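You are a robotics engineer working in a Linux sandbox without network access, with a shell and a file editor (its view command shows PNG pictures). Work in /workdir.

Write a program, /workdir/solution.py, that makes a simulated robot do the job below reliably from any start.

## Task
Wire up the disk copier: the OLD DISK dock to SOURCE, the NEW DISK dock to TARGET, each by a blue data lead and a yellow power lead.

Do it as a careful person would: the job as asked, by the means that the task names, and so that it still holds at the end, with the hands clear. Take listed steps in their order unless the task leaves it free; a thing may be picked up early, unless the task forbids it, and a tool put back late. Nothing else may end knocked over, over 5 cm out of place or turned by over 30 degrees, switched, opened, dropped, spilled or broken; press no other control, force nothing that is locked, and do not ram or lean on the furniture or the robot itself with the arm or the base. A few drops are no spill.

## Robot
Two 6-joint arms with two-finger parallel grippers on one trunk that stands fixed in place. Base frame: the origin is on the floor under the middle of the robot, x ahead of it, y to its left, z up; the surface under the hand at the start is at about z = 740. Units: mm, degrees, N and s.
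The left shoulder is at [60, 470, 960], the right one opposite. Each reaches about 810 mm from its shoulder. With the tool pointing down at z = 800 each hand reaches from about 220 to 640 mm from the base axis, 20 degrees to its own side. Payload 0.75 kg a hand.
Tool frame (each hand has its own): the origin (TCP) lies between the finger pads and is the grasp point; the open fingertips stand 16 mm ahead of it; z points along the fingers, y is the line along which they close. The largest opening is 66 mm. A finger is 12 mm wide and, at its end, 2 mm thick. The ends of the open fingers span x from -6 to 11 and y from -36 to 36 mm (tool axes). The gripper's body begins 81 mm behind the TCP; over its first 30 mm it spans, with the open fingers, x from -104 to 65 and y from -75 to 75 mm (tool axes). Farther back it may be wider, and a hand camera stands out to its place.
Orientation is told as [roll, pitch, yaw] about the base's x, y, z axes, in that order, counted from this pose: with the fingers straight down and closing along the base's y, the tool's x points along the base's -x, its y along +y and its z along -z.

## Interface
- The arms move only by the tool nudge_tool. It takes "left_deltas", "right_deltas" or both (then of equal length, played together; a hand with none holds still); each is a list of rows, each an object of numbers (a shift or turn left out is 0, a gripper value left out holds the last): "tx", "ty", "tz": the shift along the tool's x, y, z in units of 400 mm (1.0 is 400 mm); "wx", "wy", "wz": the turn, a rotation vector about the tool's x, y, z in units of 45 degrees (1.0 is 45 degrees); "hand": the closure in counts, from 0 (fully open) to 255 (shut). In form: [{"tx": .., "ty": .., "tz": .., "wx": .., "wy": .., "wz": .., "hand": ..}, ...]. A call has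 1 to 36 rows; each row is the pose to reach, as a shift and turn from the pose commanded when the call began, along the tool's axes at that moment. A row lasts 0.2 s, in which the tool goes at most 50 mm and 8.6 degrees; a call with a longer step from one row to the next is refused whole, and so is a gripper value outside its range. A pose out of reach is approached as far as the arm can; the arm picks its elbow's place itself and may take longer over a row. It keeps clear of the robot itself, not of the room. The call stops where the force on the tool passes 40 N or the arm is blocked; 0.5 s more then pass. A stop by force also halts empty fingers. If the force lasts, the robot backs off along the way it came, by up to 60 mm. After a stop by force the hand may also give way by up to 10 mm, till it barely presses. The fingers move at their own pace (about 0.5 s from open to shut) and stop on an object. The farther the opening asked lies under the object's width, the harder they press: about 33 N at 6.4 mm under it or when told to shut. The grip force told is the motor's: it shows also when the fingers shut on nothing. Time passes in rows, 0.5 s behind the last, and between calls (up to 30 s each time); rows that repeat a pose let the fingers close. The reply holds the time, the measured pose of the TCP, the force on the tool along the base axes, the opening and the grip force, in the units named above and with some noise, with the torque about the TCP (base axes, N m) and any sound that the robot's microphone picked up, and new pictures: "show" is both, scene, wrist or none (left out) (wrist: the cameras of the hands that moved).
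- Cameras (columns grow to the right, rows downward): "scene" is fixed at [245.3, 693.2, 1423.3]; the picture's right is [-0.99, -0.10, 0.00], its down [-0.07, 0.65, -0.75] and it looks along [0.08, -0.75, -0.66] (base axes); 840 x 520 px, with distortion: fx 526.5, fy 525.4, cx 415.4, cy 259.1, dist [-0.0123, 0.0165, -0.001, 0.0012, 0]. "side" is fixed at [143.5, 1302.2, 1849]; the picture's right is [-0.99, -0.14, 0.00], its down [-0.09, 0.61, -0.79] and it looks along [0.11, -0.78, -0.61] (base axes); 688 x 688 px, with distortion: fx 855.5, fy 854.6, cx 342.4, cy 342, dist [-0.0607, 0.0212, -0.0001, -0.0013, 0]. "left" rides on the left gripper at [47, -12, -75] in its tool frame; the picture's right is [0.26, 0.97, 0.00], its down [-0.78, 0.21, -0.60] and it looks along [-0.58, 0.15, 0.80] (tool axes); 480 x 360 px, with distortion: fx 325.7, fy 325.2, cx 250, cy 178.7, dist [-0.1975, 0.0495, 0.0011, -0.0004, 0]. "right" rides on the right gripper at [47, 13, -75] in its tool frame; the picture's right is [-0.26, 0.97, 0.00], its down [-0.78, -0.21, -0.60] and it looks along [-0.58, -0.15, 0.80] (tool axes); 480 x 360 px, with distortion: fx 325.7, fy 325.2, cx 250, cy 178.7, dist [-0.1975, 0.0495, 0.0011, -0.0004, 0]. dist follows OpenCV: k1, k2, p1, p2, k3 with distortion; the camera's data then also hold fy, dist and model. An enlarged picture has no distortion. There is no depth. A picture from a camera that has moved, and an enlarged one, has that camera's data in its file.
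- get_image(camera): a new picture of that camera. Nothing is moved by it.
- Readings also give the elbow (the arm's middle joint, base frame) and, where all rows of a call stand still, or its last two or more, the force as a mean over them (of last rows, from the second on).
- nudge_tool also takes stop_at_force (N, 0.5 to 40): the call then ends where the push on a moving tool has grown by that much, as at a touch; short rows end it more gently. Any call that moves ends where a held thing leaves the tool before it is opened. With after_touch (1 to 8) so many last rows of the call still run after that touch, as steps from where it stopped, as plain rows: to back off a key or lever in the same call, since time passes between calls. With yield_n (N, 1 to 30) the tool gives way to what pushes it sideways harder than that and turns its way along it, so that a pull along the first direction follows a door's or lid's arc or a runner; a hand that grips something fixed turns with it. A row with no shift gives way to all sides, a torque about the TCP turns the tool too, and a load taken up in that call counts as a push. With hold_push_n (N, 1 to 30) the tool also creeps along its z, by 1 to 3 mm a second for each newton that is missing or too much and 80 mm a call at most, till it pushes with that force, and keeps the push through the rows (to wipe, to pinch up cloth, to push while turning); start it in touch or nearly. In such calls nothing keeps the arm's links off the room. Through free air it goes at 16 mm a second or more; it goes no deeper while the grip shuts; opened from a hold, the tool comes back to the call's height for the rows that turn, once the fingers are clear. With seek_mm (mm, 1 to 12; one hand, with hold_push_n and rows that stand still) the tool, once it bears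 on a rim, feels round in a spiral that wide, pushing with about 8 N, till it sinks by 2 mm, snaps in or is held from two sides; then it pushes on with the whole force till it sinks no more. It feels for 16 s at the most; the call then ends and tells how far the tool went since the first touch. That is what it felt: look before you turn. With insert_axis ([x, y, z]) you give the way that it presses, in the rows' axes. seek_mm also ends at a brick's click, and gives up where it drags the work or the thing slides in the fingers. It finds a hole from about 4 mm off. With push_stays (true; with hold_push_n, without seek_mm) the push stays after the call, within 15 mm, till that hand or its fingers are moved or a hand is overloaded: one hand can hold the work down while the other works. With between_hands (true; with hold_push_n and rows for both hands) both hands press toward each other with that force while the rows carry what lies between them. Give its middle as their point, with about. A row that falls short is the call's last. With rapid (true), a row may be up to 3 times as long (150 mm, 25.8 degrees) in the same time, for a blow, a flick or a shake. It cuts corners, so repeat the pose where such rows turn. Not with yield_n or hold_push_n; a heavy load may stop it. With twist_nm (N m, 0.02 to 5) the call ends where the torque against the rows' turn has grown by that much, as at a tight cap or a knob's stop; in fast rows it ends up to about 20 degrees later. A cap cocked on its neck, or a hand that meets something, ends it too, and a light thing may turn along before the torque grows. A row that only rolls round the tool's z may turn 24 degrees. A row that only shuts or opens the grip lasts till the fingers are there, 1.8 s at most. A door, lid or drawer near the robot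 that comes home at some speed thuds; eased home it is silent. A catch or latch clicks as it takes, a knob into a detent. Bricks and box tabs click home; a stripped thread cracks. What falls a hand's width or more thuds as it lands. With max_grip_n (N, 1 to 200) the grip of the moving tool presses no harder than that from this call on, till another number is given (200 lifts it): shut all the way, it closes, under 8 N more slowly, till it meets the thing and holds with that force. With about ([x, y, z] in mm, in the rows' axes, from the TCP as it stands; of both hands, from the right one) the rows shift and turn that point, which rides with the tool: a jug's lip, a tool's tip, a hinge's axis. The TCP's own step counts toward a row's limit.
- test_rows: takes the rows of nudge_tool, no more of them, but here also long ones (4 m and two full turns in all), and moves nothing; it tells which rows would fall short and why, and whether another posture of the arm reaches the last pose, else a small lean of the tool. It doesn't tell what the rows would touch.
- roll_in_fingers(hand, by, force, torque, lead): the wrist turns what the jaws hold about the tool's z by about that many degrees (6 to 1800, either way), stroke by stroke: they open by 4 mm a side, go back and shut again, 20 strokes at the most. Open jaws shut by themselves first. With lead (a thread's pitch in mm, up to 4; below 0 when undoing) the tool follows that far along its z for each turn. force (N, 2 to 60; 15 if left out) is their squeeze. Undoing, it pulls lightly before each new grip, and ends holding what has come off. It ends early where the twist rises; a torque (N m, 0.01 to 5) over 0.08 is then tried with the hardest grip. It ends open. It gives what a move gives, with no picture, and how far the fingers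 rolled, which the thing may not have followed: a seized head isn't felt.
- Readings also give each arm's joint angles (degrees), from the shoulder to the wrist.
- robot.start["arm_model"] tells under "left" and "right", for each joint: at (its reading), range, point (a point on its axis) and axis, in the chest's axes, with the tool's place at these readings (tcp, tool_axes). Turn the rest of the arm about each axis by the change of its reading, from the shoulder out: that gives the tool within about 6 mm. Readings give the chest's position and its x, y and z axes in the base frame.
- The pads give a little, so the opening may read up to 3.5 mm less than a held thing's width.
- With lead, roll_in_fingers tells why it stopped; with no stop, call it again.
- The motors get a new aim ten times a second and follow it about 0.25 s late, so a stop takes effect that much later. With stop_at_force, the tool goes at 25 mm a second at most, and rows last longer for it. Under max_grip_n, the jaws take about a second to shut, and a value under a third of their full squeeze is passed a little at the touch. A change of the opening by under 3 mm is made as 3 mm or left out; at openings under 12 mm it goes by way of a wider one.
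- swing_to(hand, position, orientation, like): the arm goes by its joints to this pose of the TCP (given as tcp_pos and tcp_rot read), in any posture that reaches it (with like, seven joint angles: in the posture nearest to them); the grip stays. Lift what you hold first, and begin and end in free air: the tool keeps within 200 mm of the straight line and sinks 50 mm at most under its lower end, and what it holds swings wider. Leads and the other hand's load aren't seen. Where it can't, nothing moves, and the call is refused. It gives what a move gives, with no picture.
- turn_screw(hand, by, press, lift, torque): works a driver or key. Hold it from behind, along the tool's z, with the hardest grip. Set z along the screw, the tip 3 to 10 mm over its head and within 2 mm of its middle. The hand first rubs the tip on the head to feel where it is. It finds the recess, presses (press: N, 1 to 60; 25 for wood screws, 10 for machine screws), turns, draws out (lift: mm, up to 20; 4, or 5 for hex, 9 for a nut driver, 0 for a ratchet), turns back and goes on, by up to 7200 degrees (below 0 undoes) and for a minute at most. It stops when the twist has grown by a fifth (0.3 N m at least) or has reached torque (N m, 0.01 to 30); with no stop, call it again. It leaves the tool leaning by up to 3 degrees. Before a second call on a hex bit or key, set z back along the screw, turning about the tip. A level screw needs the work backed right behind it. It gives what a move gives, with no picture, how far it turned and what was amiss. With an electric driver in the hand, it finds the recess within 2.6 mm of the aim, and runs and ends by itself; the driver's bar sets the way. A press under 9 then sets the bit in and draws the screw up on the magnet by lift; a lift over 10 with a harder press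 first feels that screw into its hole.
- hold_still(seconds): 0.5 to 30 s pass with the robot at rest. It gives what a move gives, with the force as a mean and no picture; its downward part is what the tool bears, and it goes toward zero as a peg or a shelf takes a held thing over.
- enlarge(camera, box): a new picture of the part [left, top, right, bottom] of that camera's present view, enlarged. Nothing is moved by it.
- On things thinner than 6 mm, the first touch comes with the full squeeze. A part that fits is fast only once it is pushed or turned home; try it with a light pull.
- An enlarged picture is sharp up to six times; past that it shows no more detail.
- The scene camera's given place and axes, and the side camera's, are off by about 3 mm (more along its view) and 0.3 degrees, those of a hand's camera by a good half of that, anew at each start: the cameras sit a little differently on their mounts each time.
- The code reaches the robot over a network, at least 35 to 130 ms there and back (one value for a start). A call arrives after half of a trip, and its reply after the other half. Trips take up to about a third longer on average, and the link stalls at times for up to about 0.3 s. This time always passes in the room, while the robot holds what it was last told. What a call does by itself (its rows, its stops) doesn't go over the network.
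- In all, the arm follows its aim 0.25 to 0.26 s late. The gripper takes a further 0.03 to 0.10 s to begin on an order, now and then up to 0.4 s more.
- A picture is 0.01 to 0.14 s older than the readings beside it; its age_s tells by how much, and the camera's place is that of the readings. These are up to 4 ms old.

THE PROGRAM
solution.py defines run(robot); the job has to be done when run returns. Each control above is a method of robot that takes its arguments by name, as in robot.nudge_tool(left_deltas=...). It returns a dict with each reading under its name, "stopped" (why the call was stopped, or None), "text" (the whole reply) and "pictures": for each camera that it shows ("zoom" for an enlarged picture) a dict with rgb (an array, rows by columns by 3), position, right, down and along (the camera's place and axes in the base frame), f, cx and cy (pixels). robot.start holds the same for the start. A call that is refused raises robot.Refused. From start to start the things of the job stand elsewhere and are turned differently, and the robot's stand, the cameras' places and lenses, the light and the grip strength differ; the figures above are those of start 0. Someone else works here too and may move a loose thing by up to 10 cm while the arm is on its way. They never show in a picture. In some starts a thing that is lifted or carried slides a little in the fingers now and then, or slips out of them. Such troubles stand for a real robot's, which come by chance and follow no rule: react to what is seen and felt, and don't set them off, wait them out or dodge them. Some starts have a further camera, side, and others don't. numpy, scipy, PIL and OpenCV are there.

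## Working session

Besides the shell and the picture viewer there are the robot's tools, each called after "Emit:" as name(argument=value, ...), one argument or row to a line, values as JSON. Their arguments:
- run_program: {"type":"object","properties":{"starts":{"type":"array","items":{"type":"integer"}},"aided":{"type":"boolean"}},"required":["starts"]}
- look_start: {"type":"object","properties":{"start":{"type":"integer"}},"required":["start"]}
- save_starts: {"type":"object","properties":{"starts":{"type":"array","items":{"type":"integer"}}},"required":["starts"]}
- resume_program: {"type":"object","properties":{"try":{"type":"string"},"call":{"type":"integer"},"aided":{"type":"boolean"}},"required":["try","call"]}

Start 0 reads:
clock: 0.0
left_tcp_pos: [335.4, 111.2, 1024.2]
left_tcp_rot: [1.0, 0.8, -0.2]
left_ft_force: [-0.1, 0.2, -0.1]
left_moment: [0.0, 0.02, -0.03]
left_grip_width: 65.9
left_gripper_force: 0.0
left_joint angles: [52.5, 19.6, 0.0, 70.1, 0.0, 91.6, 52.2]
left_elbow: [156.0, 346.0, 1223.0]
right_tcp_pos: [369.7, -193.4, 1031.0]
right_tcp_rot: [-0.9, 1.0, 0.4]
right_ft_force: [0.3, -0.3, 0.4]
right_moment: [0.01, -0.02, -0.03]
right_grip_width: 65.9
right_gripper_force: 0.0
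right_joint angles: [41.8, 11.9, 0.0, 80.1, 0.0, 89.4, 41.4]
right_elbow: [150.0, -389.9, 1241.0]
chest position: [-0.0, -0.1, 960.1]
chest axes: [[1.0, 0.0, 0.0], [0.0, 1.0, 0.0], [0.0, 0.0, 1.0]]
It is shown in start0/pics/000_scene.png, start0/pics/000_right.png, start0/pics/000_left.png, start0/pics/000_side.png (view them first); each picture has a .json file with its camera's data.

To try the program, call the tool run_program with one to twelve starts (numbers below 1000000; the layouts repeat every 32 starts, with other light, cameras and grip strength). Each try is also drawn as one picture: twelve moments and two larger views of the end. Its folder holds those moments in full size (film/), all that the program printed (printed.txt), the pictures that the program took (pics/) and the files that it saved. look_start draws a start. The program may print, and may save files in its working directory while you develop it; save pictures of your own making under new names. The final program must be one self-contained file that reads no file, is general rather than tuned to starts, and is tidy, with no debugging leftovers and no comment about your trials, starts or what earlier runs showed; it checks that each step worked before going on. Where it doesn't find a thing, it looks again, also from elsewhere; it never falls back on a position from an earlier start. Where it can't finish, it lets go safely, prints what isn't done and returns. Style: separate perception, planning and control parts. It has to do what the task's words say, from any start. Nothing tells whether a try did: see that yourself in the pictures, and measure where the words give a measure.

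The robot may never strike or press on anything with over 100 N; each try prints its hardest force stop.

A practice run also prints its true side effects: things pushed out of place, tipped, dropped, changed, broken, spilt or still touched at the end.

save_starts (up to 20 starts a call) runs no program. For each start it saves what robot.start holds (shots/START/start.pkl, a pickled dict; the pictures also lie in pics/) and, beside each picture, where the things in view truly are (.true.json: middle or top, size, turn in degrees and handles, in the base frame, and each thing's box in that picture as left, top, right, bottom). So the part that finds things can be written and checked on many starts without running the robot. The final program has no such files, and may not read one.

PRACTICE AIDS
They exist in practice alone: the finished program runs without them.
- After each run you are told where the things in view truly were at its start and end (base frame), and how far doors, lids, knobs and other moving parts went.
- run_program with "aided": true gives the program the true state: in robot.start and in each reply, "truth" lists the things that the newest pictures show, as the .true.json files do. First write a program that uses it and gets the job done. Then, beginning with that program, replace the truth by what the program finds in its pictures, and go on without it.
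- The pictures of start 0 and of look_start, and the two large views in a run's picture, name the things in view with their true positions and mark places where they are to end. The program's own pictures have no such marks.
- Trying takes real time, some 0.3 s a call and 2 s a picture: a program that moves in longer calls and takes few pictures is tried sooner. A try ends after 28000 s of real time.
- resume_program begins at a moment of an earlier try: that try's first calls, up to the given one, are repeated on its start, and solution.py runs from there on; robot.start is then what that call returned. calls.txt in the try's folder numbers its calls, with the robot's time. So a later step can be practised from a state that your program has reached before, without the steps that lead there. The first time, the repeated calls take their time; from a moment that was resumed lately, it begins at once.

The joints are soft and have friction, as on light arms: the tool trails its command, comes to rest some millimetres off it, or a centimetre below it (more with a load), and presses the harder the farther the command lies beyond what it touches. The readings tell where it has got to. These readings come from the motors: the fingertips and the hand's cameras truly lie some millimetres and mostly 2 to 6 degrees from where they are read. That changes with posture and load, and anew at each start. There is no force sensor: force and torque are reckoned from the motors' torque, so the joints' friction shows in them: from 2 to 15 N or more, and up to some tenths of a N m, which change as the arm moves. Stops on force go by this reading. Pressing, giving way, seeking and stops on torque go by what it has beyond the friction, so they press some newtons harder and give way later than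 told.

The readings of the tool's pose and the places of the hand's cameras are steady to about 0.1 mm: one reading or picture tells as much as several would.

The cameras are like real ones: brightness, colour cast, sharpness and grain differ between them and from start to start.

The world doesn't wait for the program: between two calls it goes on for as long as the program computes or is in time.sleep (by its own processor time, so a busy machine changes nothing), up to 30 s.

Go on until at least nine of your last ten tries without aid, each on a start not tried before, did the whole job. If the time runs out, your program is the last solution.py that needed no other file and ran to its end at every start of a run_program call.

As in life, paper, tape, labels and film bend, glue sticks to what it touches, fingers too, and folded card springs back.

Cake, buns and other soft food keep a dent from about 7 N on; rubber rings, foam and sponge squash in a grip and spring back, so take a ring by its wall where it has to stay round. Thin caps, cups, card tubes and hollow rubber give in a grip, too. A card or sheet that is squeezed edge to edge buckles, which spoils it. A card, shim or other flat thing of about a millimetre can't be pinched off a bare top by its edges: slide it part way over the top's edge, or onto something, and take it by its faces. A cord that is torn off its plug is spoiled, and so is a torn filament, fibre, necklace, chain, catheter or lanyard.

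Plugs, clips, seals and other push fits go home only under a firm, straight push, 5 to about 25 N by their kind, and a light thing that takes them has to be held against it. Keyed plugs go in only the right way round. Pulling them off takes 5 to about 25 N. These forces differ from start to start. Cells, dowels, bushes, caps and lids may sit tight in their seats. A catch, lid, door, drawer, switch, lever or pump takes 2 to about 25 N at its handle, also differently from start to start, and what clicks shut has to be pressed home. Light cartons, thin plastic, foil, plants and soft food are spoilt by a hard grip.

```bash
cd /workdir; ls -laR . | head -60; nproc; free -g; python3 -c "import cv2, numpy, scipy; print(cv2.__version__, numpy.__version__, scipy.__version__)"; for f in start0/pics/*.json; do echo $f; cat $f; echo; done
```

```text
.:
total 16
drwxr-xr-x  4 agent agent 4096 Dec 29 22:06 .
drwxr-xr-x 22 root  root  4096 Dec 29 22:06 ..
drwxr-xr-x  2 agent agent 4096 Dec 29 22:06 pics
drwxr-xr-x  3 agent agent 4096 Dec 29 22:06 start0

./pics:
total 8
drwxr-xr-x 2 agent agent 4096 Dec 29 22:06 .
drwxr-xr-x 4 agent agent 4096 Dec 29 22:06 ..

./start0:
total 12
drwxr-xr-x 3 agent agent 4096 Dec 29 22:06 .
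drwxr-xr-x 4 agent agent 4096 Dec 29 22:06 ..
drwxr-xr-x 2 agent agent 4096 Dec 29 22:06 pics

./start0/pics:
total 1800
drwxr-xr-x 2 agent agent   4096 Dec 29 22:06 .
drwxr-xr-x 3 agent agent   4096 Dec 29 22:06 ..
-rw-r--r-- 1 agent agent    274 Jan  1  1970 000_left.json
-rw-r--r-- 1 agent agent 268046 Jan  1  1970 000_left.png
-rw-r--r-- 1 agent agent    277 Jan  1  1970 000_right.json
-rw-r--r-- 1 agent agent 235416 Jan  1  1970 000_right.png
-rw-r--r-- 1 agent agent    275 Jan  1  1970 000_scene.json
-rw-r--r-- 1 agent agent 662257 Jan  1  1970 000_scene.png
-rw-r--r-- 1 agent agent    275 Jan  1  1970 000_side.json
-rw-r--r-- 1 agent agent 644466 Jan  1  1970 000_side.png
2
               total        used        free      shared  buff/cache   available
Mem:               3           0           3           0           0           3
Swap:              0           0           0
4.12.0 2.3.5 1.16.1
start0/pics/000_left.json
{"position": [289.1, 97.8, 1100.7], "right": [-0.2535, 0.9672, 0.0195], "down": [0.7844, 0.1936, 0.5893], "along": [0.5662, 0.1646, -0.8077], "f": 325.7, "cx": 250.0, "cy": 178.7, "fy": 325.2, "dist": [-0.1975, 0.0495, 0.0011, -0.0004, 0], "model": "radial", "age_s": 0.023}
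start0/pics/000_right.json
{"position": [324.4, -181.0, 1106.7], "right": [0.2485, 0.9684, -0.0209], "down": [0.7876, -0.1894, 0.5863], "along": [0.5638, -0.162, -0.8098], "f": 325.7, "cx": 250.0, "cy": 178.7, "fy": 325.2, "dist": [-0.1975, 0.0495, 0.0011, -0.0004, 0], "model": "radial", "age_s": 0.029}
start0/pics/000_scene.json
{"position": [245.3, 693.2, 1423.3], "right": [-0.9945, -0.1047, 0.0], "down": [-0.0688, 0.6537, -0.7536], "along": [0.0789, -0.7495, -0.6573], "f": 526.5, "cx": 415.4, "cy": 259.1, "fy": 525.4, "dist": [-0.0123, 0.0165, -0.001, 0.0012, 0], "model": "radial", "age_s": 0.034}
start0/pics/000_side.json
{"position": [143.5, 1302.2, 1849.0], "right": [-0.99, -0.1411, 0.0], "down": [-0.0864, 0.6059, -0.7909], "along": [0.1116, -0.7829, -0.612], "f": 855.5, "cx": 342.4, "cy": 342.0, "fy": 854.6, "dist": [-0.0607, 0.0212, -0.0001, -0.0013, 0], "model": "radial", "age_s": 0.088}
```

View /workdir/start0/pics/000_scene.png

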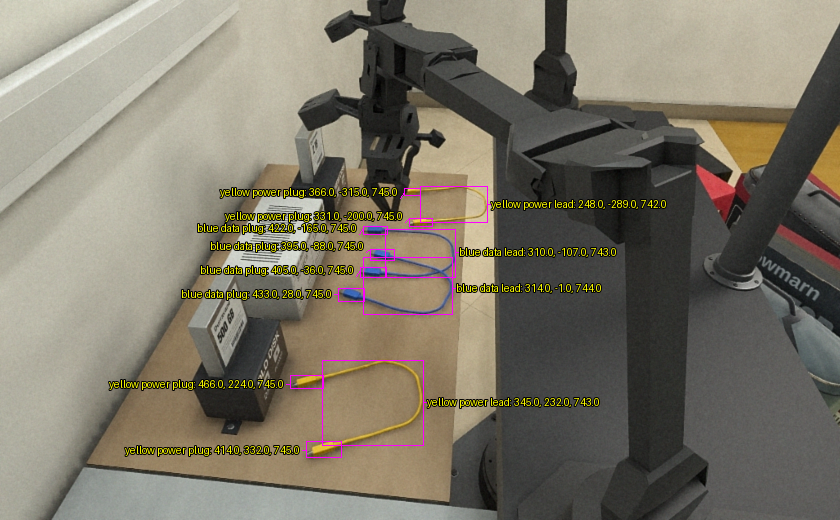

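View /workdir/start0/pics/000_right.png

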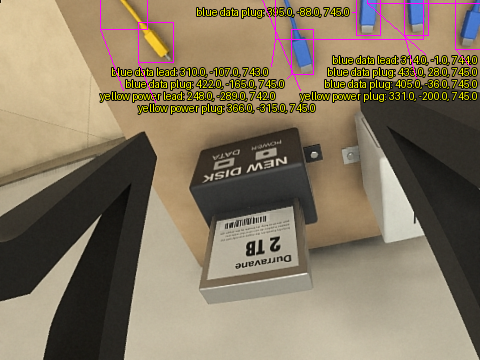

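View /workdir/start0/pics/000_left.png

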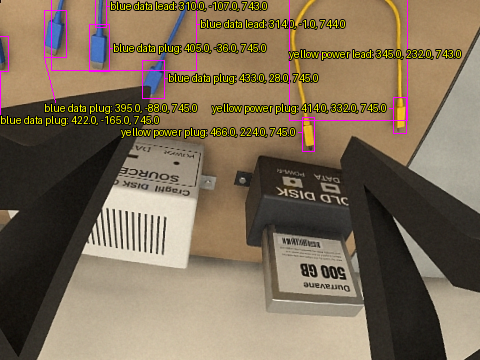

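View /workdir/start0/pics/000_side.png

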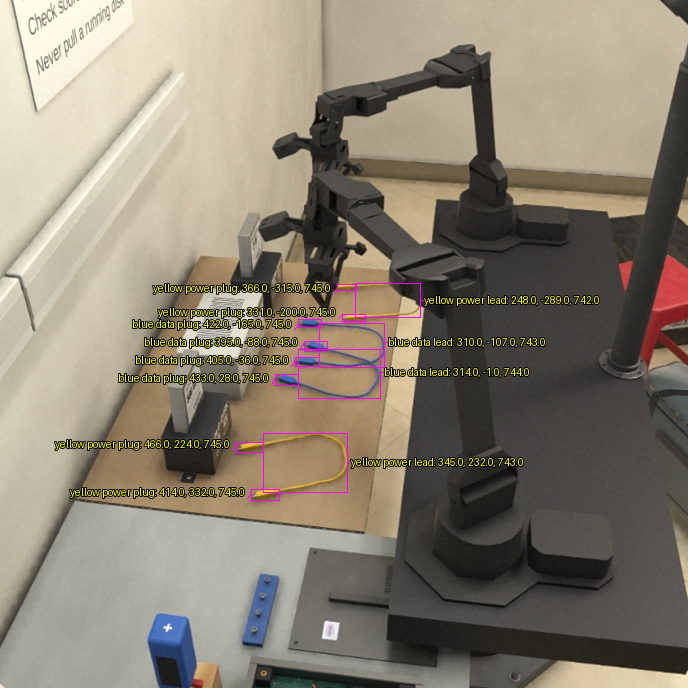

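Emit:
save_starts(
  starts=[0,1,2,3,4,5,6,7,8,9,10,11,12,13,14,15],
)

```text
shots/0: start.pkl, pics/000_scene.true.json, pics/000_right.true.json, pics/000_left.true.json, pics/000_side.true.json
shots/1: start.pkl, pics/000_scene.true.json, pics/000_right.true.json, pics/000_left.true.json, pics/000_side.true.json
shots/2: start.pkl, pics/000_scene.true.json, pics/000_right.true.json, pics/000_left.true.json, pics/000_side.true.json
shots/3: start.pkl, pics/000_scene.true.json, pics/000_right.true.json, pics/000_left.true.json, pics/000_side.true.json
shots/4: start.pkl, pics/000_scene.true.json, pics/000_right.true.json, pics/000_left.true.json, pics/000_side.true.json
shots/5: start.pkl, pics/000_scene.true.json, pics/000_right.true.json, pics/000_left.true.json, pics/000_side.true.json
shots/6: start.pkl, pics/000_scene.true.json, pics/000_right.true.json, pics/000_left.true.json, pics/000_side.true.json
shots/7: start.pkl, pics/000_scene.true.json, pics/000_right.true.json, pics/000_left.true.json, pics/000_side.true.json
shots/8: start.pkl, pics/000_scene.true.json, pics/000_right.true.json, pics/000_left.true.json, pics/000_side.true.json
shots/9: start.pkl, pics/000_scene.true.json, pics/000_right.true.json, pics/000_left.true.json, pics/000_side.true.json
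shots/10: start.pkl, pics/000_scene.true.json, pics/000_right.true.json, pics/000_left.true.json, pics/000_side.true.json
shots/11: start.pkl, pics/000_scene.true.json, pics/000_right.true.json, pics/000_left.true.json, pics/000_side.true.json
shots/12: start.pkl, pics/000_scene.true.json, pics/000_right.true.json, pics/000_left.true.json, pics/000_side.true.json
shots/13: start.pkl, pics/000_scene.true.json, pics/000_right.true.json, pics/000_left.true.json, pics/000_side.true.json
shots/14: start.pkl, pics/000_scene.true.json, pics/000_right.true.json, pics/000_left.true.json, pics/000_side.true.json
shots/15: start.pkl, pics/000_scene.true.json, pics/000_right.true.json, pics/000_left.true.json, pics/000_side.true.json
```

Emit:
save_starts(
  starts=[16,17,18,19,20,21,22,23,24,25,26,27,28,29,30,31],
)

```text
shots/16: start.pkl, pics/000_scene.true.json, pics/000_right.true.json, pics/000_left.true.json, pics/000_side.true.json
shots/17: start.pkl, pics/000_scene.true.json, pics/000_right.true.json, pics/000_left.true.json, pics/000_side.true.json
shots/18: start.pkl, pics/000_scene.true.json, pics/000_right.true.json, pics/000_left.true.json, pics/000_side.true.json
shots/19: start.pkl, pics/000_scene.true.json, pics/000_right.true.json, pics/000_left.true.json, pics/000_side.true.json
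shots/20: start.pkl, pics/000_scene.true.json, pics/000_right.true.json, pics/000_left.true.json, pics/000_side.true.json
shots/21: start.pkl, pics/000_scene.true.json, pics/000_right.true.json, pics/000_left.true.json, pics/000_side.true.json
shots/22: start.pkl, pics/000_scene.true.json, pics/000_right.true.json, pics/000_left.true.json, pics/000_side.true.json
shots/23: start.pkl, pics/000_scene.true.json, pics/000_right.true.json, pics/000_left.true.json, pics/000_side.true.json
shots/24: start.pkl, pics/000_scene.true.json, pics/000_right.true.json, pics/000_left.true.json, pics/000_side.true.json
shots/25: start.pkl, pics/000_scene.true.json, pics/000_right.true.json, pics/000_left.true.json, pics/000_side.true.json
shots/26: start.pkl, pics/000_scene.true.json, pics/000_right.true.json, pics/000_left.true.json, pics/000_side.true.json
shots/27: start.pkl, pics/000_scene.true.json, pics/000_right.true.json, pics/000_left.true.json, pics/000_side.true.json
shots/28: start.pkl, pics/000_scene.true.json, pics/000_right.true.json, pics/000_left.true.json, pics/000_side.true.json
shots/29: start.pkl, pics/000_scene.true.json, pics/000_right.true.json, pics/000_left.true.json, pics/000_side.true.json
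shots/30: start.pkl, pics/000_scene.true.json, pics/000_right.true.json, pics/000_left.true.json, pics/000_side.true.json
shots/31: start.pkl, pics/000_scene.true.json, pics/000_right.true.json, pics/000_left.true.json, pics/000_side.true.json
```

```bash
cd /workdir; ls shots/0 shots/0/pics; cat shots/0/pics/000_scene.true.json; echo; python3 -c "
import pickle
s=pickle.load(open('shots/0/start.pkl','rb'))
for k,v in s.items():
    if k=='pictures':
        for c,p in v.items(): print(c,{a:(b if a!='rgb' else b.shape) for a,b in p.items()})
    else: print(k,repr(v))
"
```

```text
shots/0:
pics
start.pkl

shots/0/pics:
000_left.json
000_left.png
000_left.true.json
000_right.json
000_right.png
000_right.true.json
000_scene.json
000_scene.png
000_scene.true.json
000_side.json
000_side.png
000_side.true.json
{"time_s": 0.0, "things": [{"name": "blue data lead", "centre": [314.0, -1.0, 744.0], "corners": [[412.0, 35.0, 745.0], [285.0, 53.0, 742.0], [258.0, -29.0, 746.0], [373.0, -82.0, 745.0]], "top_z": 746.0, "box": [363, 257, 452, 314]}, {"name": "blue data plug", "centre": [433.0, 28.0, 745.0], "size": [16.0, 10.0, 49.0], "yaw": -108.0, "tilt": 90, "foot_top_z": [740.0, 750.0], "box": [338, 288, 364, 301]}, {"name": "blue data plug", "centre": [395.0, -88.0, 745.0], "size": [16.0, 10.0, 49.0], "yaw": -103.0, "tilt": 90, "foot_top_z": [740.0, 750.0], "box": [370, 249, 394, 260]}, {"name": "blue data lead", "centre": [310.0, -107.0, 743.0], "corners": [[399.0, -167.0, 745.0], [382.0, -35.0, 745.0], [264.0, -64.0, 742.0], [276.0, -158.0, 742.0]], "top_z": 745.0, "box": [385, 229, 455, 277]}, {"name": "blue data plug", "centre": [405.0, -36.0, 745.0], "size": [16.0, 10.0, 49.0], "yaw": -92.0, "tilt": 90, "foot_top_z": [740.0, 750.0], "box": [360, 267, 386, 277]}, {"name":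 "blue data plug", "centre": [422.0, -165.0, 745.0], "size": [16.0, 10.0, 49.0], "yaw": -87.0, "tilt": 90, "foot_top_z": [740.0, 750.0], "box": [363, 226, 387, 234]}, {"name": "yellow power lead", "centre": [345.0, 232.0, 743.0], "corners": [[445.0, 214.0, 745.0], [393.0, 322.0, 745.0], [288.0, 256.0, 742.0], [324.0, 175.0, 742.0]], "top_z": 745.0, "box": [322, 360, 423, 445]}, {"name": "yellow power plug", "centre": [414.0, 332.0, 745.0], "size": [11.0, 11.0, 50.0], "yaw": -64.0, "tilt": 90, "foot_top_z": [740.0, 751.0], "box": [306, 441, 341, 457]}, {"name": "yellow power plug", "centre": [466.0, 224.0, 745.0], "size": [11.0, 11.0, 50.0], "yaw": -64.0, "tilt": 90, "foot_top_z": [740.0, 751.0], "box": [290, 375, 323, 388]}, {"name": "yellow power lead", "centre": [248.0, -289.0, 742.0], "corners": [[345.0, -321.0, 745.0], [309.0, -207.0, 745.0], [196.0, -257.0, 739.0], [219.0, -342.0, 741.0]], "top_z": 745.0, "box": [420, 186, 487, 222]}, {"name": "yellow power plug", "centre": [331.0, -200.0, 745.0], "size": [11.0, 11.0, 50.0], "yaw": -73.0, "tilt": 90, "foot_top_z": [740.0, 751.0], "box": [409, 218, 432, 226]}, {"name": "yellow power plug", "centre": [366.0, -315.0, 745.0], "size": [11.0, 11.0, 50.0], "yaw": -73.0, "tilt": 90, "foot_top_z": [740.0, 751.0], "box": [404, 188, 420, 195]}]}
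stopped None
text 'clock: 0.0\nleft_tcp_pos: [335.4, 111.2, 1024.2]\nleft_tcp_rot: [1.0, 0.8, -0.2]\nleft_ft_force: [-0.1, 0.2, -0.1]\nleft_moment: [0.0, 0.02, -0.03]\nleft_grip_width: 65.9\nleft_gripper_force: 0.0\nleft_joint angles: [52.5, 19.6, 0.0, 70.1, 0.0, 91.6, 52.2]\nleft_elbow: [156.0, 346.0, 1223.0]\nright_tcp_pos: [369.7, -193.4, 1031.0]\nright_tcp_rot: [-0.9, 1.0, 0.4]\nright_ft_force: [0.3, -0.3, 0.4]\nright_moment: [0.01, -0.02, -0.03]\nright_grip_width: 65.9\nright_gripper_force: 0.0\nright_joint angles: [41.8, 11.9, 0.0, 80.1, 0.0, 89.4, 41.4]\nright_elbow: [150.0, -389.9, 1241.0]\nchest position: [-0.0, -0.1, 960.1]\nchest axes: [[1.0, 0.0, 0.0], [0.0, 1.0, 0.0], [0.0, 0.0, 1.0]]'
clock 0.0
left_tcp_pos [335.4, 111.2, 1024.2]
left_tcp_rot [1.0, 0.8, -0.2]
left_ft_force [-0.1, 0.2, -0.1]
left_moment [0.0, 0.02, -0.03]
left_grip_width 65.9
left_gripper_force 0.0
left_joint angles [52.5, 19.6, 0.0, 70.1, 0.0, 91.6, 52.2]
left_elbow [156.0, 346.0, 1223.0]
right_tcp_pos [369.7, -193.4, 1031.0]
right_tcp_rot [-0.9, 1.0, 0.4]
right_ft_force [0.3, -0.3, 0.4]
right_moment [0.01, -0.02, -0.03]
right_grip_width 65.9
right_gripper_force 0.0
right_joint angles [41.8, 11.9, 0.0, 80.1, 0.0, 89.4, 41.4]
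right_elbow [150.0, -389.9, 1241.0]
chest position [-0.0, -0.1, 960.1]
chest axes [[1.0, 0.0, 0.0], [0.0, 1.0, 0.0], [0.0, 0.0, 1.0]]
scene {'position': array([ 245.3,  693.2, 1423.3]), 'right': array([-0.9945, -0.1047,  0.    ]), 'down': array([-0.0688,  0.6537, -0.7536]), 'along': array([ 0.0789, -0.7495, -0.6573]), 'f': 526.5, 'cx': 415.4, 'cy': 259.1, 'fy': 525.4, 'dist': array([-0.0123,  0.0165, -0.001 ,  0.0012,  0.    ]), 'model': 'radial', 'age_s': 0.034, 'rgb': (520, 840, 3)}
right {'position': array([ 324.4, -181. , 1106.7]), 'right': array([ 0.2485,  0.9684, -0.0209]), 'down': array([ 0.7876, -0.1894,  0.5863]), 'along': array([ 0.5638, -0.162 , -0.8098]), 'f': 325.7, 'cx': 250.0, 'cy': 178.7, 'fy': 325.2, 'dist': array([-0.1975,  0.0495,  0.0011, -0.0004,  0.    ]), 'model': 'radial', 'age_s': 0.029, 'rgb': (360, 480, 3)}
left {'position': array([ 289.1,   97.8, 1100.7]), 'right': array([-0.2535,  0.9672,  0.0195]), 'down': array([0.7844, 0.1936, 0.5893]), 'along': array([ 0.5662,  0.1646, -0.8077]), 'f': 325.7, 'cx': 250.0, 'cy': 178.7, 'fy': 325.2, 'dist': array([-0.1975,  0.0495,  0.0011, -0.0004,  0.    ]), 'model': 'radial', 'age_s': 0.023, 'rgb': (360, 480, 3)}
side {'position': array([ 143.5, 1302.2, 1849. ]), 'right': array([-0.99  , -0.1411,  0.    ]), 'down': array([-0.0864,  0.6059, -0.7909]), 'along': array([ 0.1116, -0.7829, -0.612 ]), 'f': 855.5, 'cx': 342.4, 'cy': 342.0, 'fy': 854.6, 'dist': array([-0.0607,  0.0212, -0.0001, -0.0013,  0.    ]), 'model': 'radial', 'age_s': 0.088, 'rgb': (688, 688, 3)}
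arm_model {'left': {'at': [52.48, 19.62, 0.01, 70.11, 0.03, 91.57, 52.22], 'range': [[-175.0, 175.0], [-104.0, 70.0], [0.0, 0.0], [2.0, 178.0], [-175.0, 175.0], [-105.0, 126.0], [-175.0, 175.0]], 'point': [[60.0, 470.0, -48.0], [60.0, 470.0, 0.0], [60.0, 470.0, 0.0], [155.5, 345.6, 262.6], [277.3, 187.0, 263.6], [338.2, 107.7, 264.0], [336.7, 109.5, 159.3]], 'axis': [[0.0, 0.0, -1.0], [0.7931, 0.609, 0.0], [0.0, 0.0, 0.0], [0.7931, 0.609, 0.0], [-0.609, 0.7931, -0.0048], [0.7931, 0.609, -0.0005], [0.0141, -0.0177, 0.9997]], 'slides': [False, False, False, False, False, False, False], 'tcp': [335.5, 111.2, 64.3], 'tool_axes': [[-0.9999, 0.0037, 0.0134], [0.004, 0.9998, 0.0176], [-0.0133, 0.0177, -0.9998]]}, 'right': {'at': [41.79, 11.91, 0.0, 80.1, -0.01, 89.35, 41.38], 'range': [[-175.0, 175.0], [-104.0, 70.0], [0.0, 0.0], [2.0, 178.0], [-175.0, 175.0], [-105.0, 126.0], [-175.0, 175.0]], 'point': [[60.0, -470.0, -48.1], [60.0, -470.0, 0.0], [60.0, -470.0, 0.0], [149.6, -389.9, 281.2], [298.6, -256.7, 274.2], [373.2, -190.1, 270.7], [371.3, -191.8, 166.0]], 'axis': [[0.0, 0.0, 1.0], [-0.6664, 0.7456, 0.0], [0.0, 0.0, 0.0], [-0.6664, 0.7456, 0.0], [0.7451, 0.666, -0.0351], [-0.6664, 0.7456, -0.0001], [-0.0177, -0.016, -0.9997]], 'slides': [False, False, False, False, False, False, False], 'tcp': [369.7, -193.3, 71.0], 'tool_axes': [[-0.9998, -0.0062, 0.017], [-0.0065, 0.9999, -0.0159], [-0.0169, -0.016, -0.9997]]}}
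```

```bash
cd /workdir; mkdir -p tools view; cat > tools/mont.py <<'EOF'
import sys
from PIL import Image, ImageDraw
def mont(files, out, cols=2, scale=1.0, labels=None):
    ims=[Image.open(f).convert('RGB') if isinstance(f,str) else Image.fromarray(f) for f in files]
    if scale!=1: ims=[i.resize((int(i.width*scale),int(i.height*scale)),Image.LANCZOS) for i in ims]
    w=max(i.width for i in ims);h=max(i.height for i in ims)
    rows=(len(ims)+cols-1)//cols
    M=Image.new('RGB',(w*cols,h*rows))
    d=ImageDraw.Draw(M)
    for k,i in enumerate(ims):
        M.paste(i,((k%cols)*w,(k//cols)*h))
        l=labels[k] if labels else (files[k] if isinstance(files[k],str) else str(k))
        d.text(((k%cols)*w+3,(k//cols)*h+3),l[-40:],fill=(255,0,0))
    M.save(out)
if __name__=='__main__':
    mont(sys.argv[4:],sys.argv[1],int(sys.argv[2]),float(sys.argv[3]))
EOF
python3 tools/mont.py view/a.png 3 0.75 $(for i in 1 2 3 4 5 6 7 8 9 10 11 12; do echo shots/$i/pics/000_scene.png; done)
python3 tools/mont.py view/b.png 4 1 $(for i in 1 2 3 4 5 6 7 8; do echo shots/$i/pics/000_right.png shots/$i/pics/000_left.png; done)
python3 - <<'EOF'
import pickle,json,numpy as np
for i in range(32):
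    s=pickle.load(open(f'shots/{i}/start.pkl','rb'))
    T={}
    for c in ['scene','side','left','right']:
        try: t=json.load(open(f'shots/{i}/pics/000_{c}.true.json'))
        except: continue
        for th in t['things']:
            T[(th['name'],tuple(th['centre']))]=th
    print(i,list(s['pictures']),s['left_tcp_pos'],s['right_tcp_pos'],s['chest position'],s['pictures']['scene']['position'])
    print('    ',[(k[0][:1]+k[0].split()[-1][0],int(k[1][0]),int(k[1][1]),int(k[1][2]),v.get('yaw')) for k,v in T.items() if 'lead' not in k[0]])
EOF
```

```text
0 ['scene', 'right', 'left', 'side'] [335.4, 111.2, 1024.2] [369.7, -193.4, 1031.0] [-0.0, -0.1, 960.1] [ 245.3  693.2 1423.3]
     [('bp', 433, 28, 745, -108.0), ('bp', 395, -88, 745, -103.0), ('bp', 405, -36, 745, -92.0), ('bp', 422, -165, 745, -87.0), ('yp', 414, 332, 745, -64.0), ('yp', 466, 224, 745, -64.0), ('yp', 331, -200, 745, -73.0), ('yp', 366, -315, 745, -73.0)]
1 ['scene', 'right', 'left', 'side'] [323.6, 143.7, 1042.3] [330.8, -123.5, 1043.0] [-0.0, 0.0, 960.0] [ 203.4 -718.5 1411.7]
     [('bp', 353, 13, 745, -65.0), ('bp', 402, -97, 745, -66.0), ('bp', 432, -50, 745, -83.0), ('bp', 446, -169, 745, -83.0), ('yp', 464, 304, 745, -122.0), ('yp', 400, 202, 745, -122.0), ('yp', 433, -236, 745, -104.0), ('yp', 404, -353, 745, -104.0)]
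2 ['scene', 'right', 'left', 'side'] [327.0, 302.8, 1112.8] [284.4, -45.3, 1069.8] [0.0, 0.1, 960.0] [  21.   866.2 1234.6]
     [('bp', 375, 251, 745, -93.0), ('bp', 363, 134, 745, -97.0), ('bp', 394, 82, 745, -82.0), ('bp', 411, -37, 745, -82.0), ('yp', 371, 408, 745, -73.0), ('yp', 406, 293, 745, -74.0), ('yp', 334, 4, 746, -55.0), ('yp', 405, -94, 745, -55.0)]
3 ['scene', 'right', 'left', 'side'] [323.2, 144.8, 1052.3] [309.4, -170.9, 1102.3] [-0.0, 0.1, 960.0] [ 250.8 -696.4 1444.8]
     [('bp', 441, 141, 745, -82.0), ('bp', 458, 22, 745, -82.0), ('bp', 384, 62, 745, -67.0), ('bp', 426, -50, 745, -67.0), ('yp', 391, 332, 745, -68.0), ('yp', 437, 221, 745, -68.0), ('yp', 460, -217, 745, -92.0), ('yp', 456, -337, 745, -92.0)]
4 ['scene', 'right', 'left', 'side'] [261.6, 126.1, 1090.0] [364.7, -203.4, 1034.4] [-0.0, -0.0, 960.1] [  96.2 -767.9 1118.6]
     [('bp', 421, 33, 745, -70.0), ('bp', 461, -79, 745, -70.0), ('bp', 433, 90, 745, -124.0), ('bp', 379, -18, 745, -120.0), ('yp', 399, 263, 745, -61.0), ('yp', 458, 158, 745, -61.0), ('yp', 375, -96, 746, -79.0), ('yp', 397, -214, 745, -79.0)]
5 ['scene', 'right', 'left', 'side'] [325.2, 139.0, 1050.4] [271.2, -98.4, 1056.7] [0.1, -0.1, 960.0] [  93.9 -773.3 1111.1]
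     [('bp', 390, 149, 745, -78.0), ('bp', 416, 32, 745, -78.0), ('bp', 406, -12, 745, -74.0), ('bp', 438, -128, 745, -74.0), ('yp', 408, 313, 745, -84.0), ('yp', 421, 194, 745, -84.0), ('yp', 452, -186, 745, -94.0), ('yp', 445, -305, 745, -94.0)]
6 ['scene', 'right', 'left', 'side'] [337.6, 102.8, 1001.6] [310.4, -169.0, 1054.3] [0.0, 0.1, 960.0] [-179.3 -492.2 1401.6]
     [('bp', 441, 123, 745, -109.0), ('bp', 397, 10, 745, -111.0), ('bp', 451, -36, 745, -90.0), ('bp', 451, -156, 745, -90.0), ('yp', 449, 188, 745, -102.0), ('yp', 426, 71, 745, -104.0), ('yp', 382, -189, 745, -78.0), ('yp', 406, -306, 745, -78.0)]
7 ['scene', 'right', 'left', 'side'] [345.6, 236.9, 1078.8] [344.6, -71.8, 1026.6] [-0.0, -0.2, 960.0] [ 244.  -691.7 1277.9]
     [('bp', 435, 218, 745, -89.0), ('bp', 437, 98, 745, -89.0), ('bp', 426, 50, 745, -98.0), ('bp', 410, -69, 745, -97.0), ('yp', 379, 332, 745, -102.0), ('yp', 356, 214, 746, -102.0), ('yp', 481, -51, 745, -101.0), ('yp', 458, -169, 745, -101.0)]
8 ['scene', 'right', 'left', 'side'] [335.6, 112.5, 1049.1] [326.9, -133.1, 1002.2] [-0.2, 0.1, 960.0] [  100.3 -1267.6  1881.9]
     [('bp', 371, 26, 745, -97.0), ('bp', 354, -92, 745, -99.0), ('bp', 406, -41, 745, -124.0), ('bp', 333, -139, 745, -120.0), ('yp', 378, 301, 745, -116.0), ('yp', 325, 193, 745, -116.0), ('yp', 364, -196, 745, -83.0), ('yp', 378, -315, 745, -83.0)]
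9 ['scene', 'right', 'left', 'side'] [274.6, 90.9, 1077.6] [312.2, -166.0, 1110.0] [-0.0, 0.1, 960.0] [ 188.9  770.7 1168.2]
     [('bp', 419, 155, 745, -92.0), ('bp', 415, 33, 745, -91.0), ('bp', 422, -21, 745, -97.0), ('bp', 406, -140, 745, -97.0), ('yp', 483, 213, 745, -108.0), ('yp', 445, 99, 745, -108.0), ('yp', 358, -105, 746, -86.0), ('yp', 364, -225, 745, -87.0)]
10 ['scene', 'right', 'left', 'side'] [331.0, 123.6, 1031.0] [314.3, -161.6, 1054.9] [-0.0, 0.1, 960.2] [ 457.9 1252.5 1918. ]
     [('bp', 370, 37, 745, -87.0), ('bp', 376, -83, 745, -87.0), ('bp', 406, -45, 745, -93.0), ('bp', 400, -165, 745, -93.0), ('yp', 471, 297, 745, -120.0), ('yp', 411, 193, 745, -120.0), ('yp', 429, -237, 745, -80.0), ('yp', 450, -355, 745, -80.0)]
11 ['scene', 'right', 'left', 'side'] [335.3, 111.8, 1038.4] [314.2, -162.1, 1087.4] [-0.0, -0.0, 959.9] [ 247.2 -707.7 1430.7]
     [('bp', 414, 138, 745, -111.0), ('bp', 371, 26, 745, -111.0), ('bp', 409, -20, 745, -88.0), ('bp', 413, -140, 745, -88.0), ('yp', 417, 261, 745, -56.0), ('yp', 484, 161, 745, -56.0), ('yp', 397, -204, 745, -87.0), ('yp', 404, -324, 745, -87.0)]
12 ['scene', 'right', 'left', 'side'] [274.4, 91.7, 1076.6] [314.1, -161.9, 1046.8] [0.1, 0.1, 960.1] [ 194.7  661.8 1408.9]
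     [('bp', 434, 147, 745, -76.0), ('bp', 463, 30, 745, -76.0), ('bp', 388, -26, 745, -63.0), ('bp', 443, -133, 745, -63.0), ('yp', 418, 223, 745, -83.0), ('yp', 432, 104, 745, -83.0), ('yp', 358, -123, 746, -95.0), ('yp', 349, -243, 745, -94.0)]
13 ['scene', 'right', 'left', 'side'] [314.6, 162.4, 1077.8] [323.4, -141.6, 1046.2] [0.0, 0.0, 959.9] [ 496.1  433.4 2037.1]
     [('bp', 425, 31, 745, -78.0), ('bp', 454, -86, 745, -76.0), ('bp', 405, -14, 745, -100.0), ('bp', 380, -129, 745, -102.0), ('yp', 353, 313, 745, -60.0), ('yp', 413, 209, 745, -60.0), ('yp', 378, -183, 745, -107.0), ('yp', 344, -298, 745, -107.0)]
14 ['scene', 'right', 'left', 'side'] [372.1, 190.0, 1024.9] [312.2, -165.1, 1050.3] [0.0, -0.1, 959.8] [ 283.3 -807.1 1098.7]
     [('bp', 450, 118, 745, -124.0), ('bp', 384, 19, 745, -124.0), ('bp', 459, -37, 745, -94.0), ('bp', 451, -157, 745, -94.0), ('yp', 456, 331, 745, -111.0), ('yp', 414, 219, 745, -111.0), ('yp', 371, -89, 746, -81.0), ('yp', 390, -208, 745, -81.0), ('cs', 370, 515, 752, -90.0)]
15 ['scene', 'right', 'left', 'side'] [263.9, 120.3, 1075.5] [329.8, -127.2, 1040.8] [-0.0, 0.1, 960.1] [ 235.7 -671.5 1506.9]
     [('bp', 463, 146, 745, -91.0), ('bp', 461, 26, 745, -91.0), ('bp', 405, -51, 745, -70.0), ('bp', 445, -164, 745, -70.0), ('yp', 328, 296, 745, -61.0), ('yp', 386, 191, 745, -61.0), ('yp', 424, -238, 745, -54.0), ('yp', 494, -336, 745, -54.0)]
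16 ['scene', 'right', 'left', 'side'] [323.2, 144.4, 1048.4] [278.6, -74.5, 1059.7] [-0.0, -0.0, 960.0] [ 320.4 -670.6 1392.3]
     [('bp', 436, 83, 745, -81.0), ('bp', 456, -36, 745, -80.0), ('bp', 433, 11, 745, -86.0), ('bp', 443, -109, 745, -86.0), ('yp', 439, 282, 745, -103.0), ('yp', 412, 165, 745, -103.0), ('yp', 371, -137, 745, -74.0), ('yp', 404, -252, 745, -74.0)]
17 ['scene', 'right', 'left', 'side'] [262.6, 123.4, 1085.9] [271.7, -98.7, 1076.9] [-0.1, 0.1, 959.9] [ 214.3  677.1 1380.6]
     [('bp', 462, 128, 745, -115.0), ('bp', 409, 21, 745, -116.0), ('bp', 373, 74, 745, -77.0), ('bp', 402, -45, 745, -76.0), ('yp', 414, 301, 745, -89.0), ('yp', 412, 189, 745, -95.0), ('yp', 393, -207, 745, -108.0), ('yp', 356, -321, 745, -108.0)]
18 ['scene', 'right', 'left', 'side'] [324.1, 141.1, 1037.1] [416.9, -229.5, 1002.1] [-0.1, 0.2, 959.9] [ 286.9 -784.7 1185.7]
     [('bp', 441, 120, 745, -115.0), ('bp', 385, 15, 745, -118.0), ('bp', 406, -50, 745, -74.0), ('bp', 439, -165, 745, -74.0), ('yp', 387, 308, 745, -74.0), ('yp', 409, 198, 745, -79.0), ('yp', 341, -111, 746, -67.0), ('yp', 387, -222, 745, -67.0)]
19 ['scene', 'right', 'left', 'side'] [264.2, 120.6, 1081.2] [261.5, -124.5, 1076.3] [-0.0, 0.0, 959.9] [ 224.6  678.  1400.8]
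     [('bp', 422, 115, 745, -118.0), ('bp', 371, 7, 745, -116.0), ('bp', 391, -49, 745, -55.0), ('bp', 460, -147, 745, -55.0), ('yp', 401, 173, 746, -71.0), ('yp', 445, 58, 745, -68.0), ('yp', 382, -105, 745, -64.0), ('yp', 428, -215, 745, -67.0)]
20 ['scene', 'right', 'left', 'side'] [322.0, 147.0, 1002.2] [322.0, -144.5, 1002.4] [-0.1, -0.0, 959.9] [ 499.5 1116.9 2054.2]
     [('bp', 415, 137, 745, -96.0), ('bp', 399, 19, 745, -98.0), ('bp', 429, -20, 745, -102.0), ('bp', 404, -138, 745, -102.0), ('yp', 403, 303, 745, -62.0), ('yp', 460, 197, 745, -59.0), ('yp', 467, -206, 745, -126.0), ('yp', 398, -303, 745, -126.0)]
21 ['scene', 'right', 'left', 'side'] [334.2, 115.3, 1001.7] [360.0, -210.6, 1002.9] [-0.0, -0.2, 960.1] [ 293.6 -789.9 1164.2]
     [('bp', 439, 124, 745, -79.0), ('bp', 461, 6, 745, -79.0), ('bp', 420, -47, 745, -105.0), ('bp', 390, -163, 745, -105.0), ('yp', 459, 339, 745, -103.0), ('yp', 433, 222, 745, -103.0), ('yp', 353, -106, 746, -63.0), ('yp', 409, -213, 745, -62.0)]
22 ['scene', 'right', 'left', 'side'] [329.7, 127.8, 1039.3] [311.7, -166.3, 1083.0] [0.2, -0.1, 960.0] [ 285.  -737.1 1345.3]
     [('bp', 397, 153, 745, -89.0), ('bp', 398, 33, 745, -89.0), ('bp', 422, -31, 745, -82.0), ('bp', 438, -150, 745, -82.0), ('yp', 422, 303, 745, -112.0), ('yp', 377, 191, 745, -112.0), ('yp', 387, -200, 745, -73.0), ('yp', 422, -315, 745, -73.0)]
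23 ['scene', 'right', 'left', 'side'] [268.7, 108.6, 1082.3] [270.0, -102.6, 1070.5] [0.1, 0.1, 960.0] [ 241.4 -712.  1451.7]
     [('bp', 430, 137, 745, -103.0), ('bp', 404, 20, 745, -103.0), ('bp', 432, -31, 745, -101.0), ('bp', 409, -149, 745, -101.0), ('yp', 423, 289, 745, -127.0), ('yp', 350, 194, 745, -127.0), ('yp', 412, -240, 745, -70.0), ('yp', 454, -353, 745, -70.0)]
24 ['scene', 'right', 'left', 'side'] [363.5, 206.3, 1028.8] [270.8, -100.4, 1071.8] [-0.0, 0.2, 960.0] [ 338.9 -623.1 1472.1]
     [('bp', 365, 183, 745, -113.0), ('bp', 318, 73, 745, -113.0), ('bp', 323, 17, 745, -70.0), ('bp', 364, -96, 745, -70.0), ('yp', 436, 388, 745, -110.0), ('yp', 395, 275, 745, -110.0), ('yp', 327, -168, 745, -59.0), ('yp', 388, -272, 745, -59.0)]
25 ['scene', 'right', 'left', 'side'] [318.7, 153.4, 1057.4] [316.6, -157.2, 1059.6] [-0.0, 0.1, 960.0] [ 272.9  678.9 1474.2]
     [('bp', 360, 43, 745, -112.0), ('bp', 315, -69, 745, -112.0), ('bp', 394, -41, 745, -78.0), ('bp', 418, -159, 745, -78.0), ('yp', 371, 335, 745, -64.0), ('yp', 424, 228, 745, -64.0), ('yp', 347, -223, 745, -80.0), ('yp', 369, -341, 745, -80.0)]
26 ['scene', 'right', 'left', 'side'] [333.7, 116.1, 1024.5] [321.3, -146.6, 1002.4] [0.1, -0.1, 960.1] [ 331.7  642.9 1463.4]
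     [('bp', 405, 125, 745, -85.0), ('bp', 416, 6, 745, -85.0), ('bp', 424, -35, 745, -84.0), ('bp', 437, -155, 745, -84.0), ('yp', 422, 280, 745, -105.0), ('yp', 392, 164, 745, -105.0), ('yp', 463, -258, 745, -94.0), ('yp', 454, -378, 745, -94.0)]
27 ['scene', 'right', 'left', 'side'] [315.3, 162.1, 1041.5] [326.4, -135.1, 1023.8] [0.1, 0.0, 959.8] [ 518.4 -702.9 1434. ]
     [('bp', 406, 45, 745, -116.0), ('bp', 339, -63, 745, -118.0), ('bp', 432, -30, 745, -103.0), ('bp', 408, -147, 745, -101.0), ('yp', 398, 338, 745, -75.0), ('yp', 429, 222, 745, -75.0), ('yp', 399, -233, 745, -78.0), ('yp', 424, -351, 745, -78.0)]
28 ['scene', 'right', 'left', 'side'] [259.4, 130.4, 1098.1] [258.8, -128.4, 1097.2] [0.0, 0.0, 960.0] [ 114.  -768.6 1103.6]
     [('bp', 382, 69, 745, -92.0), ('bp', 376, -51, 745, -92.0), ('bp', 454, -45, 745, -87.0), ('bp', 459, -165, 745, -87.0), ('yp', 392, 300, 745, -82.0), ('yp', 409, 181, 745, -82.0), ('yp', 417, -126, 745, -111.0), ('yp', 375, -239, 745, -111.0)]
29 ['scene', 'right', 'left', 'side'] [361.6, 255.1, 1039.0] [345.8, -62.8, 1028.0] [0.0, 0.1, 960.0] [  41.   815.3 1128.5]
     [('bp', 405, 103, 745, -73.0), ('bp', 440, -11, 745, -73.0), ('bp', 386, 162, 745, -80.0), ('bp', 406, 43, 745, -80.0), ('yp', 447, 372, 745, -106.0), ('yp', 414, 257, 745, -106.0), ('yp', 428, -141, 745, -89.0), ('yp', 431, -261, 745, -89.0)]
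30 ['scene', 'right', 'left', 'side'] [336.4, 108.0, 1001.3] [372.6, -186.7, 1002.5] [-0.2, -0.1, 960.0] [  96.8  770.2 1096.5]
     [('bp', 401, 19, 745, -65.0), ('bp', 452, -89, 745, -65.0), ('bp', 465, -32, 745, -98.0), ('bp', 448, -155, 745, -101.0), ('yp', 442, 180, 745, -124.0), ('yp', 375, 81, 745, -124.0), ('yp', 351, -86, 746, -83.0), ('yp', 367, -207, 745, -83.0)]
31 ['scene', 'right', 'left', 'side'] [338.4, 102.0, 1045.4] [330.3, -124.6, 1044.6] [0.0, -0.3, 960.0] [ 525.2 -441.9 1637.2]
     [('bp', 414, 142, 745, -80.0), ('bp', 435, 23, 745, -80.0), ('bp', 396, -39, 745, -68.0), ('bp', 441, -150, 745, -68.0), ('yp', 483, 339, 745, -89.0), ('yp', 484, 219, 745, -89.0), ('yp', 371, -86, 745, -114.0), ('yp', 321, -196, 745, -114.0)]
```

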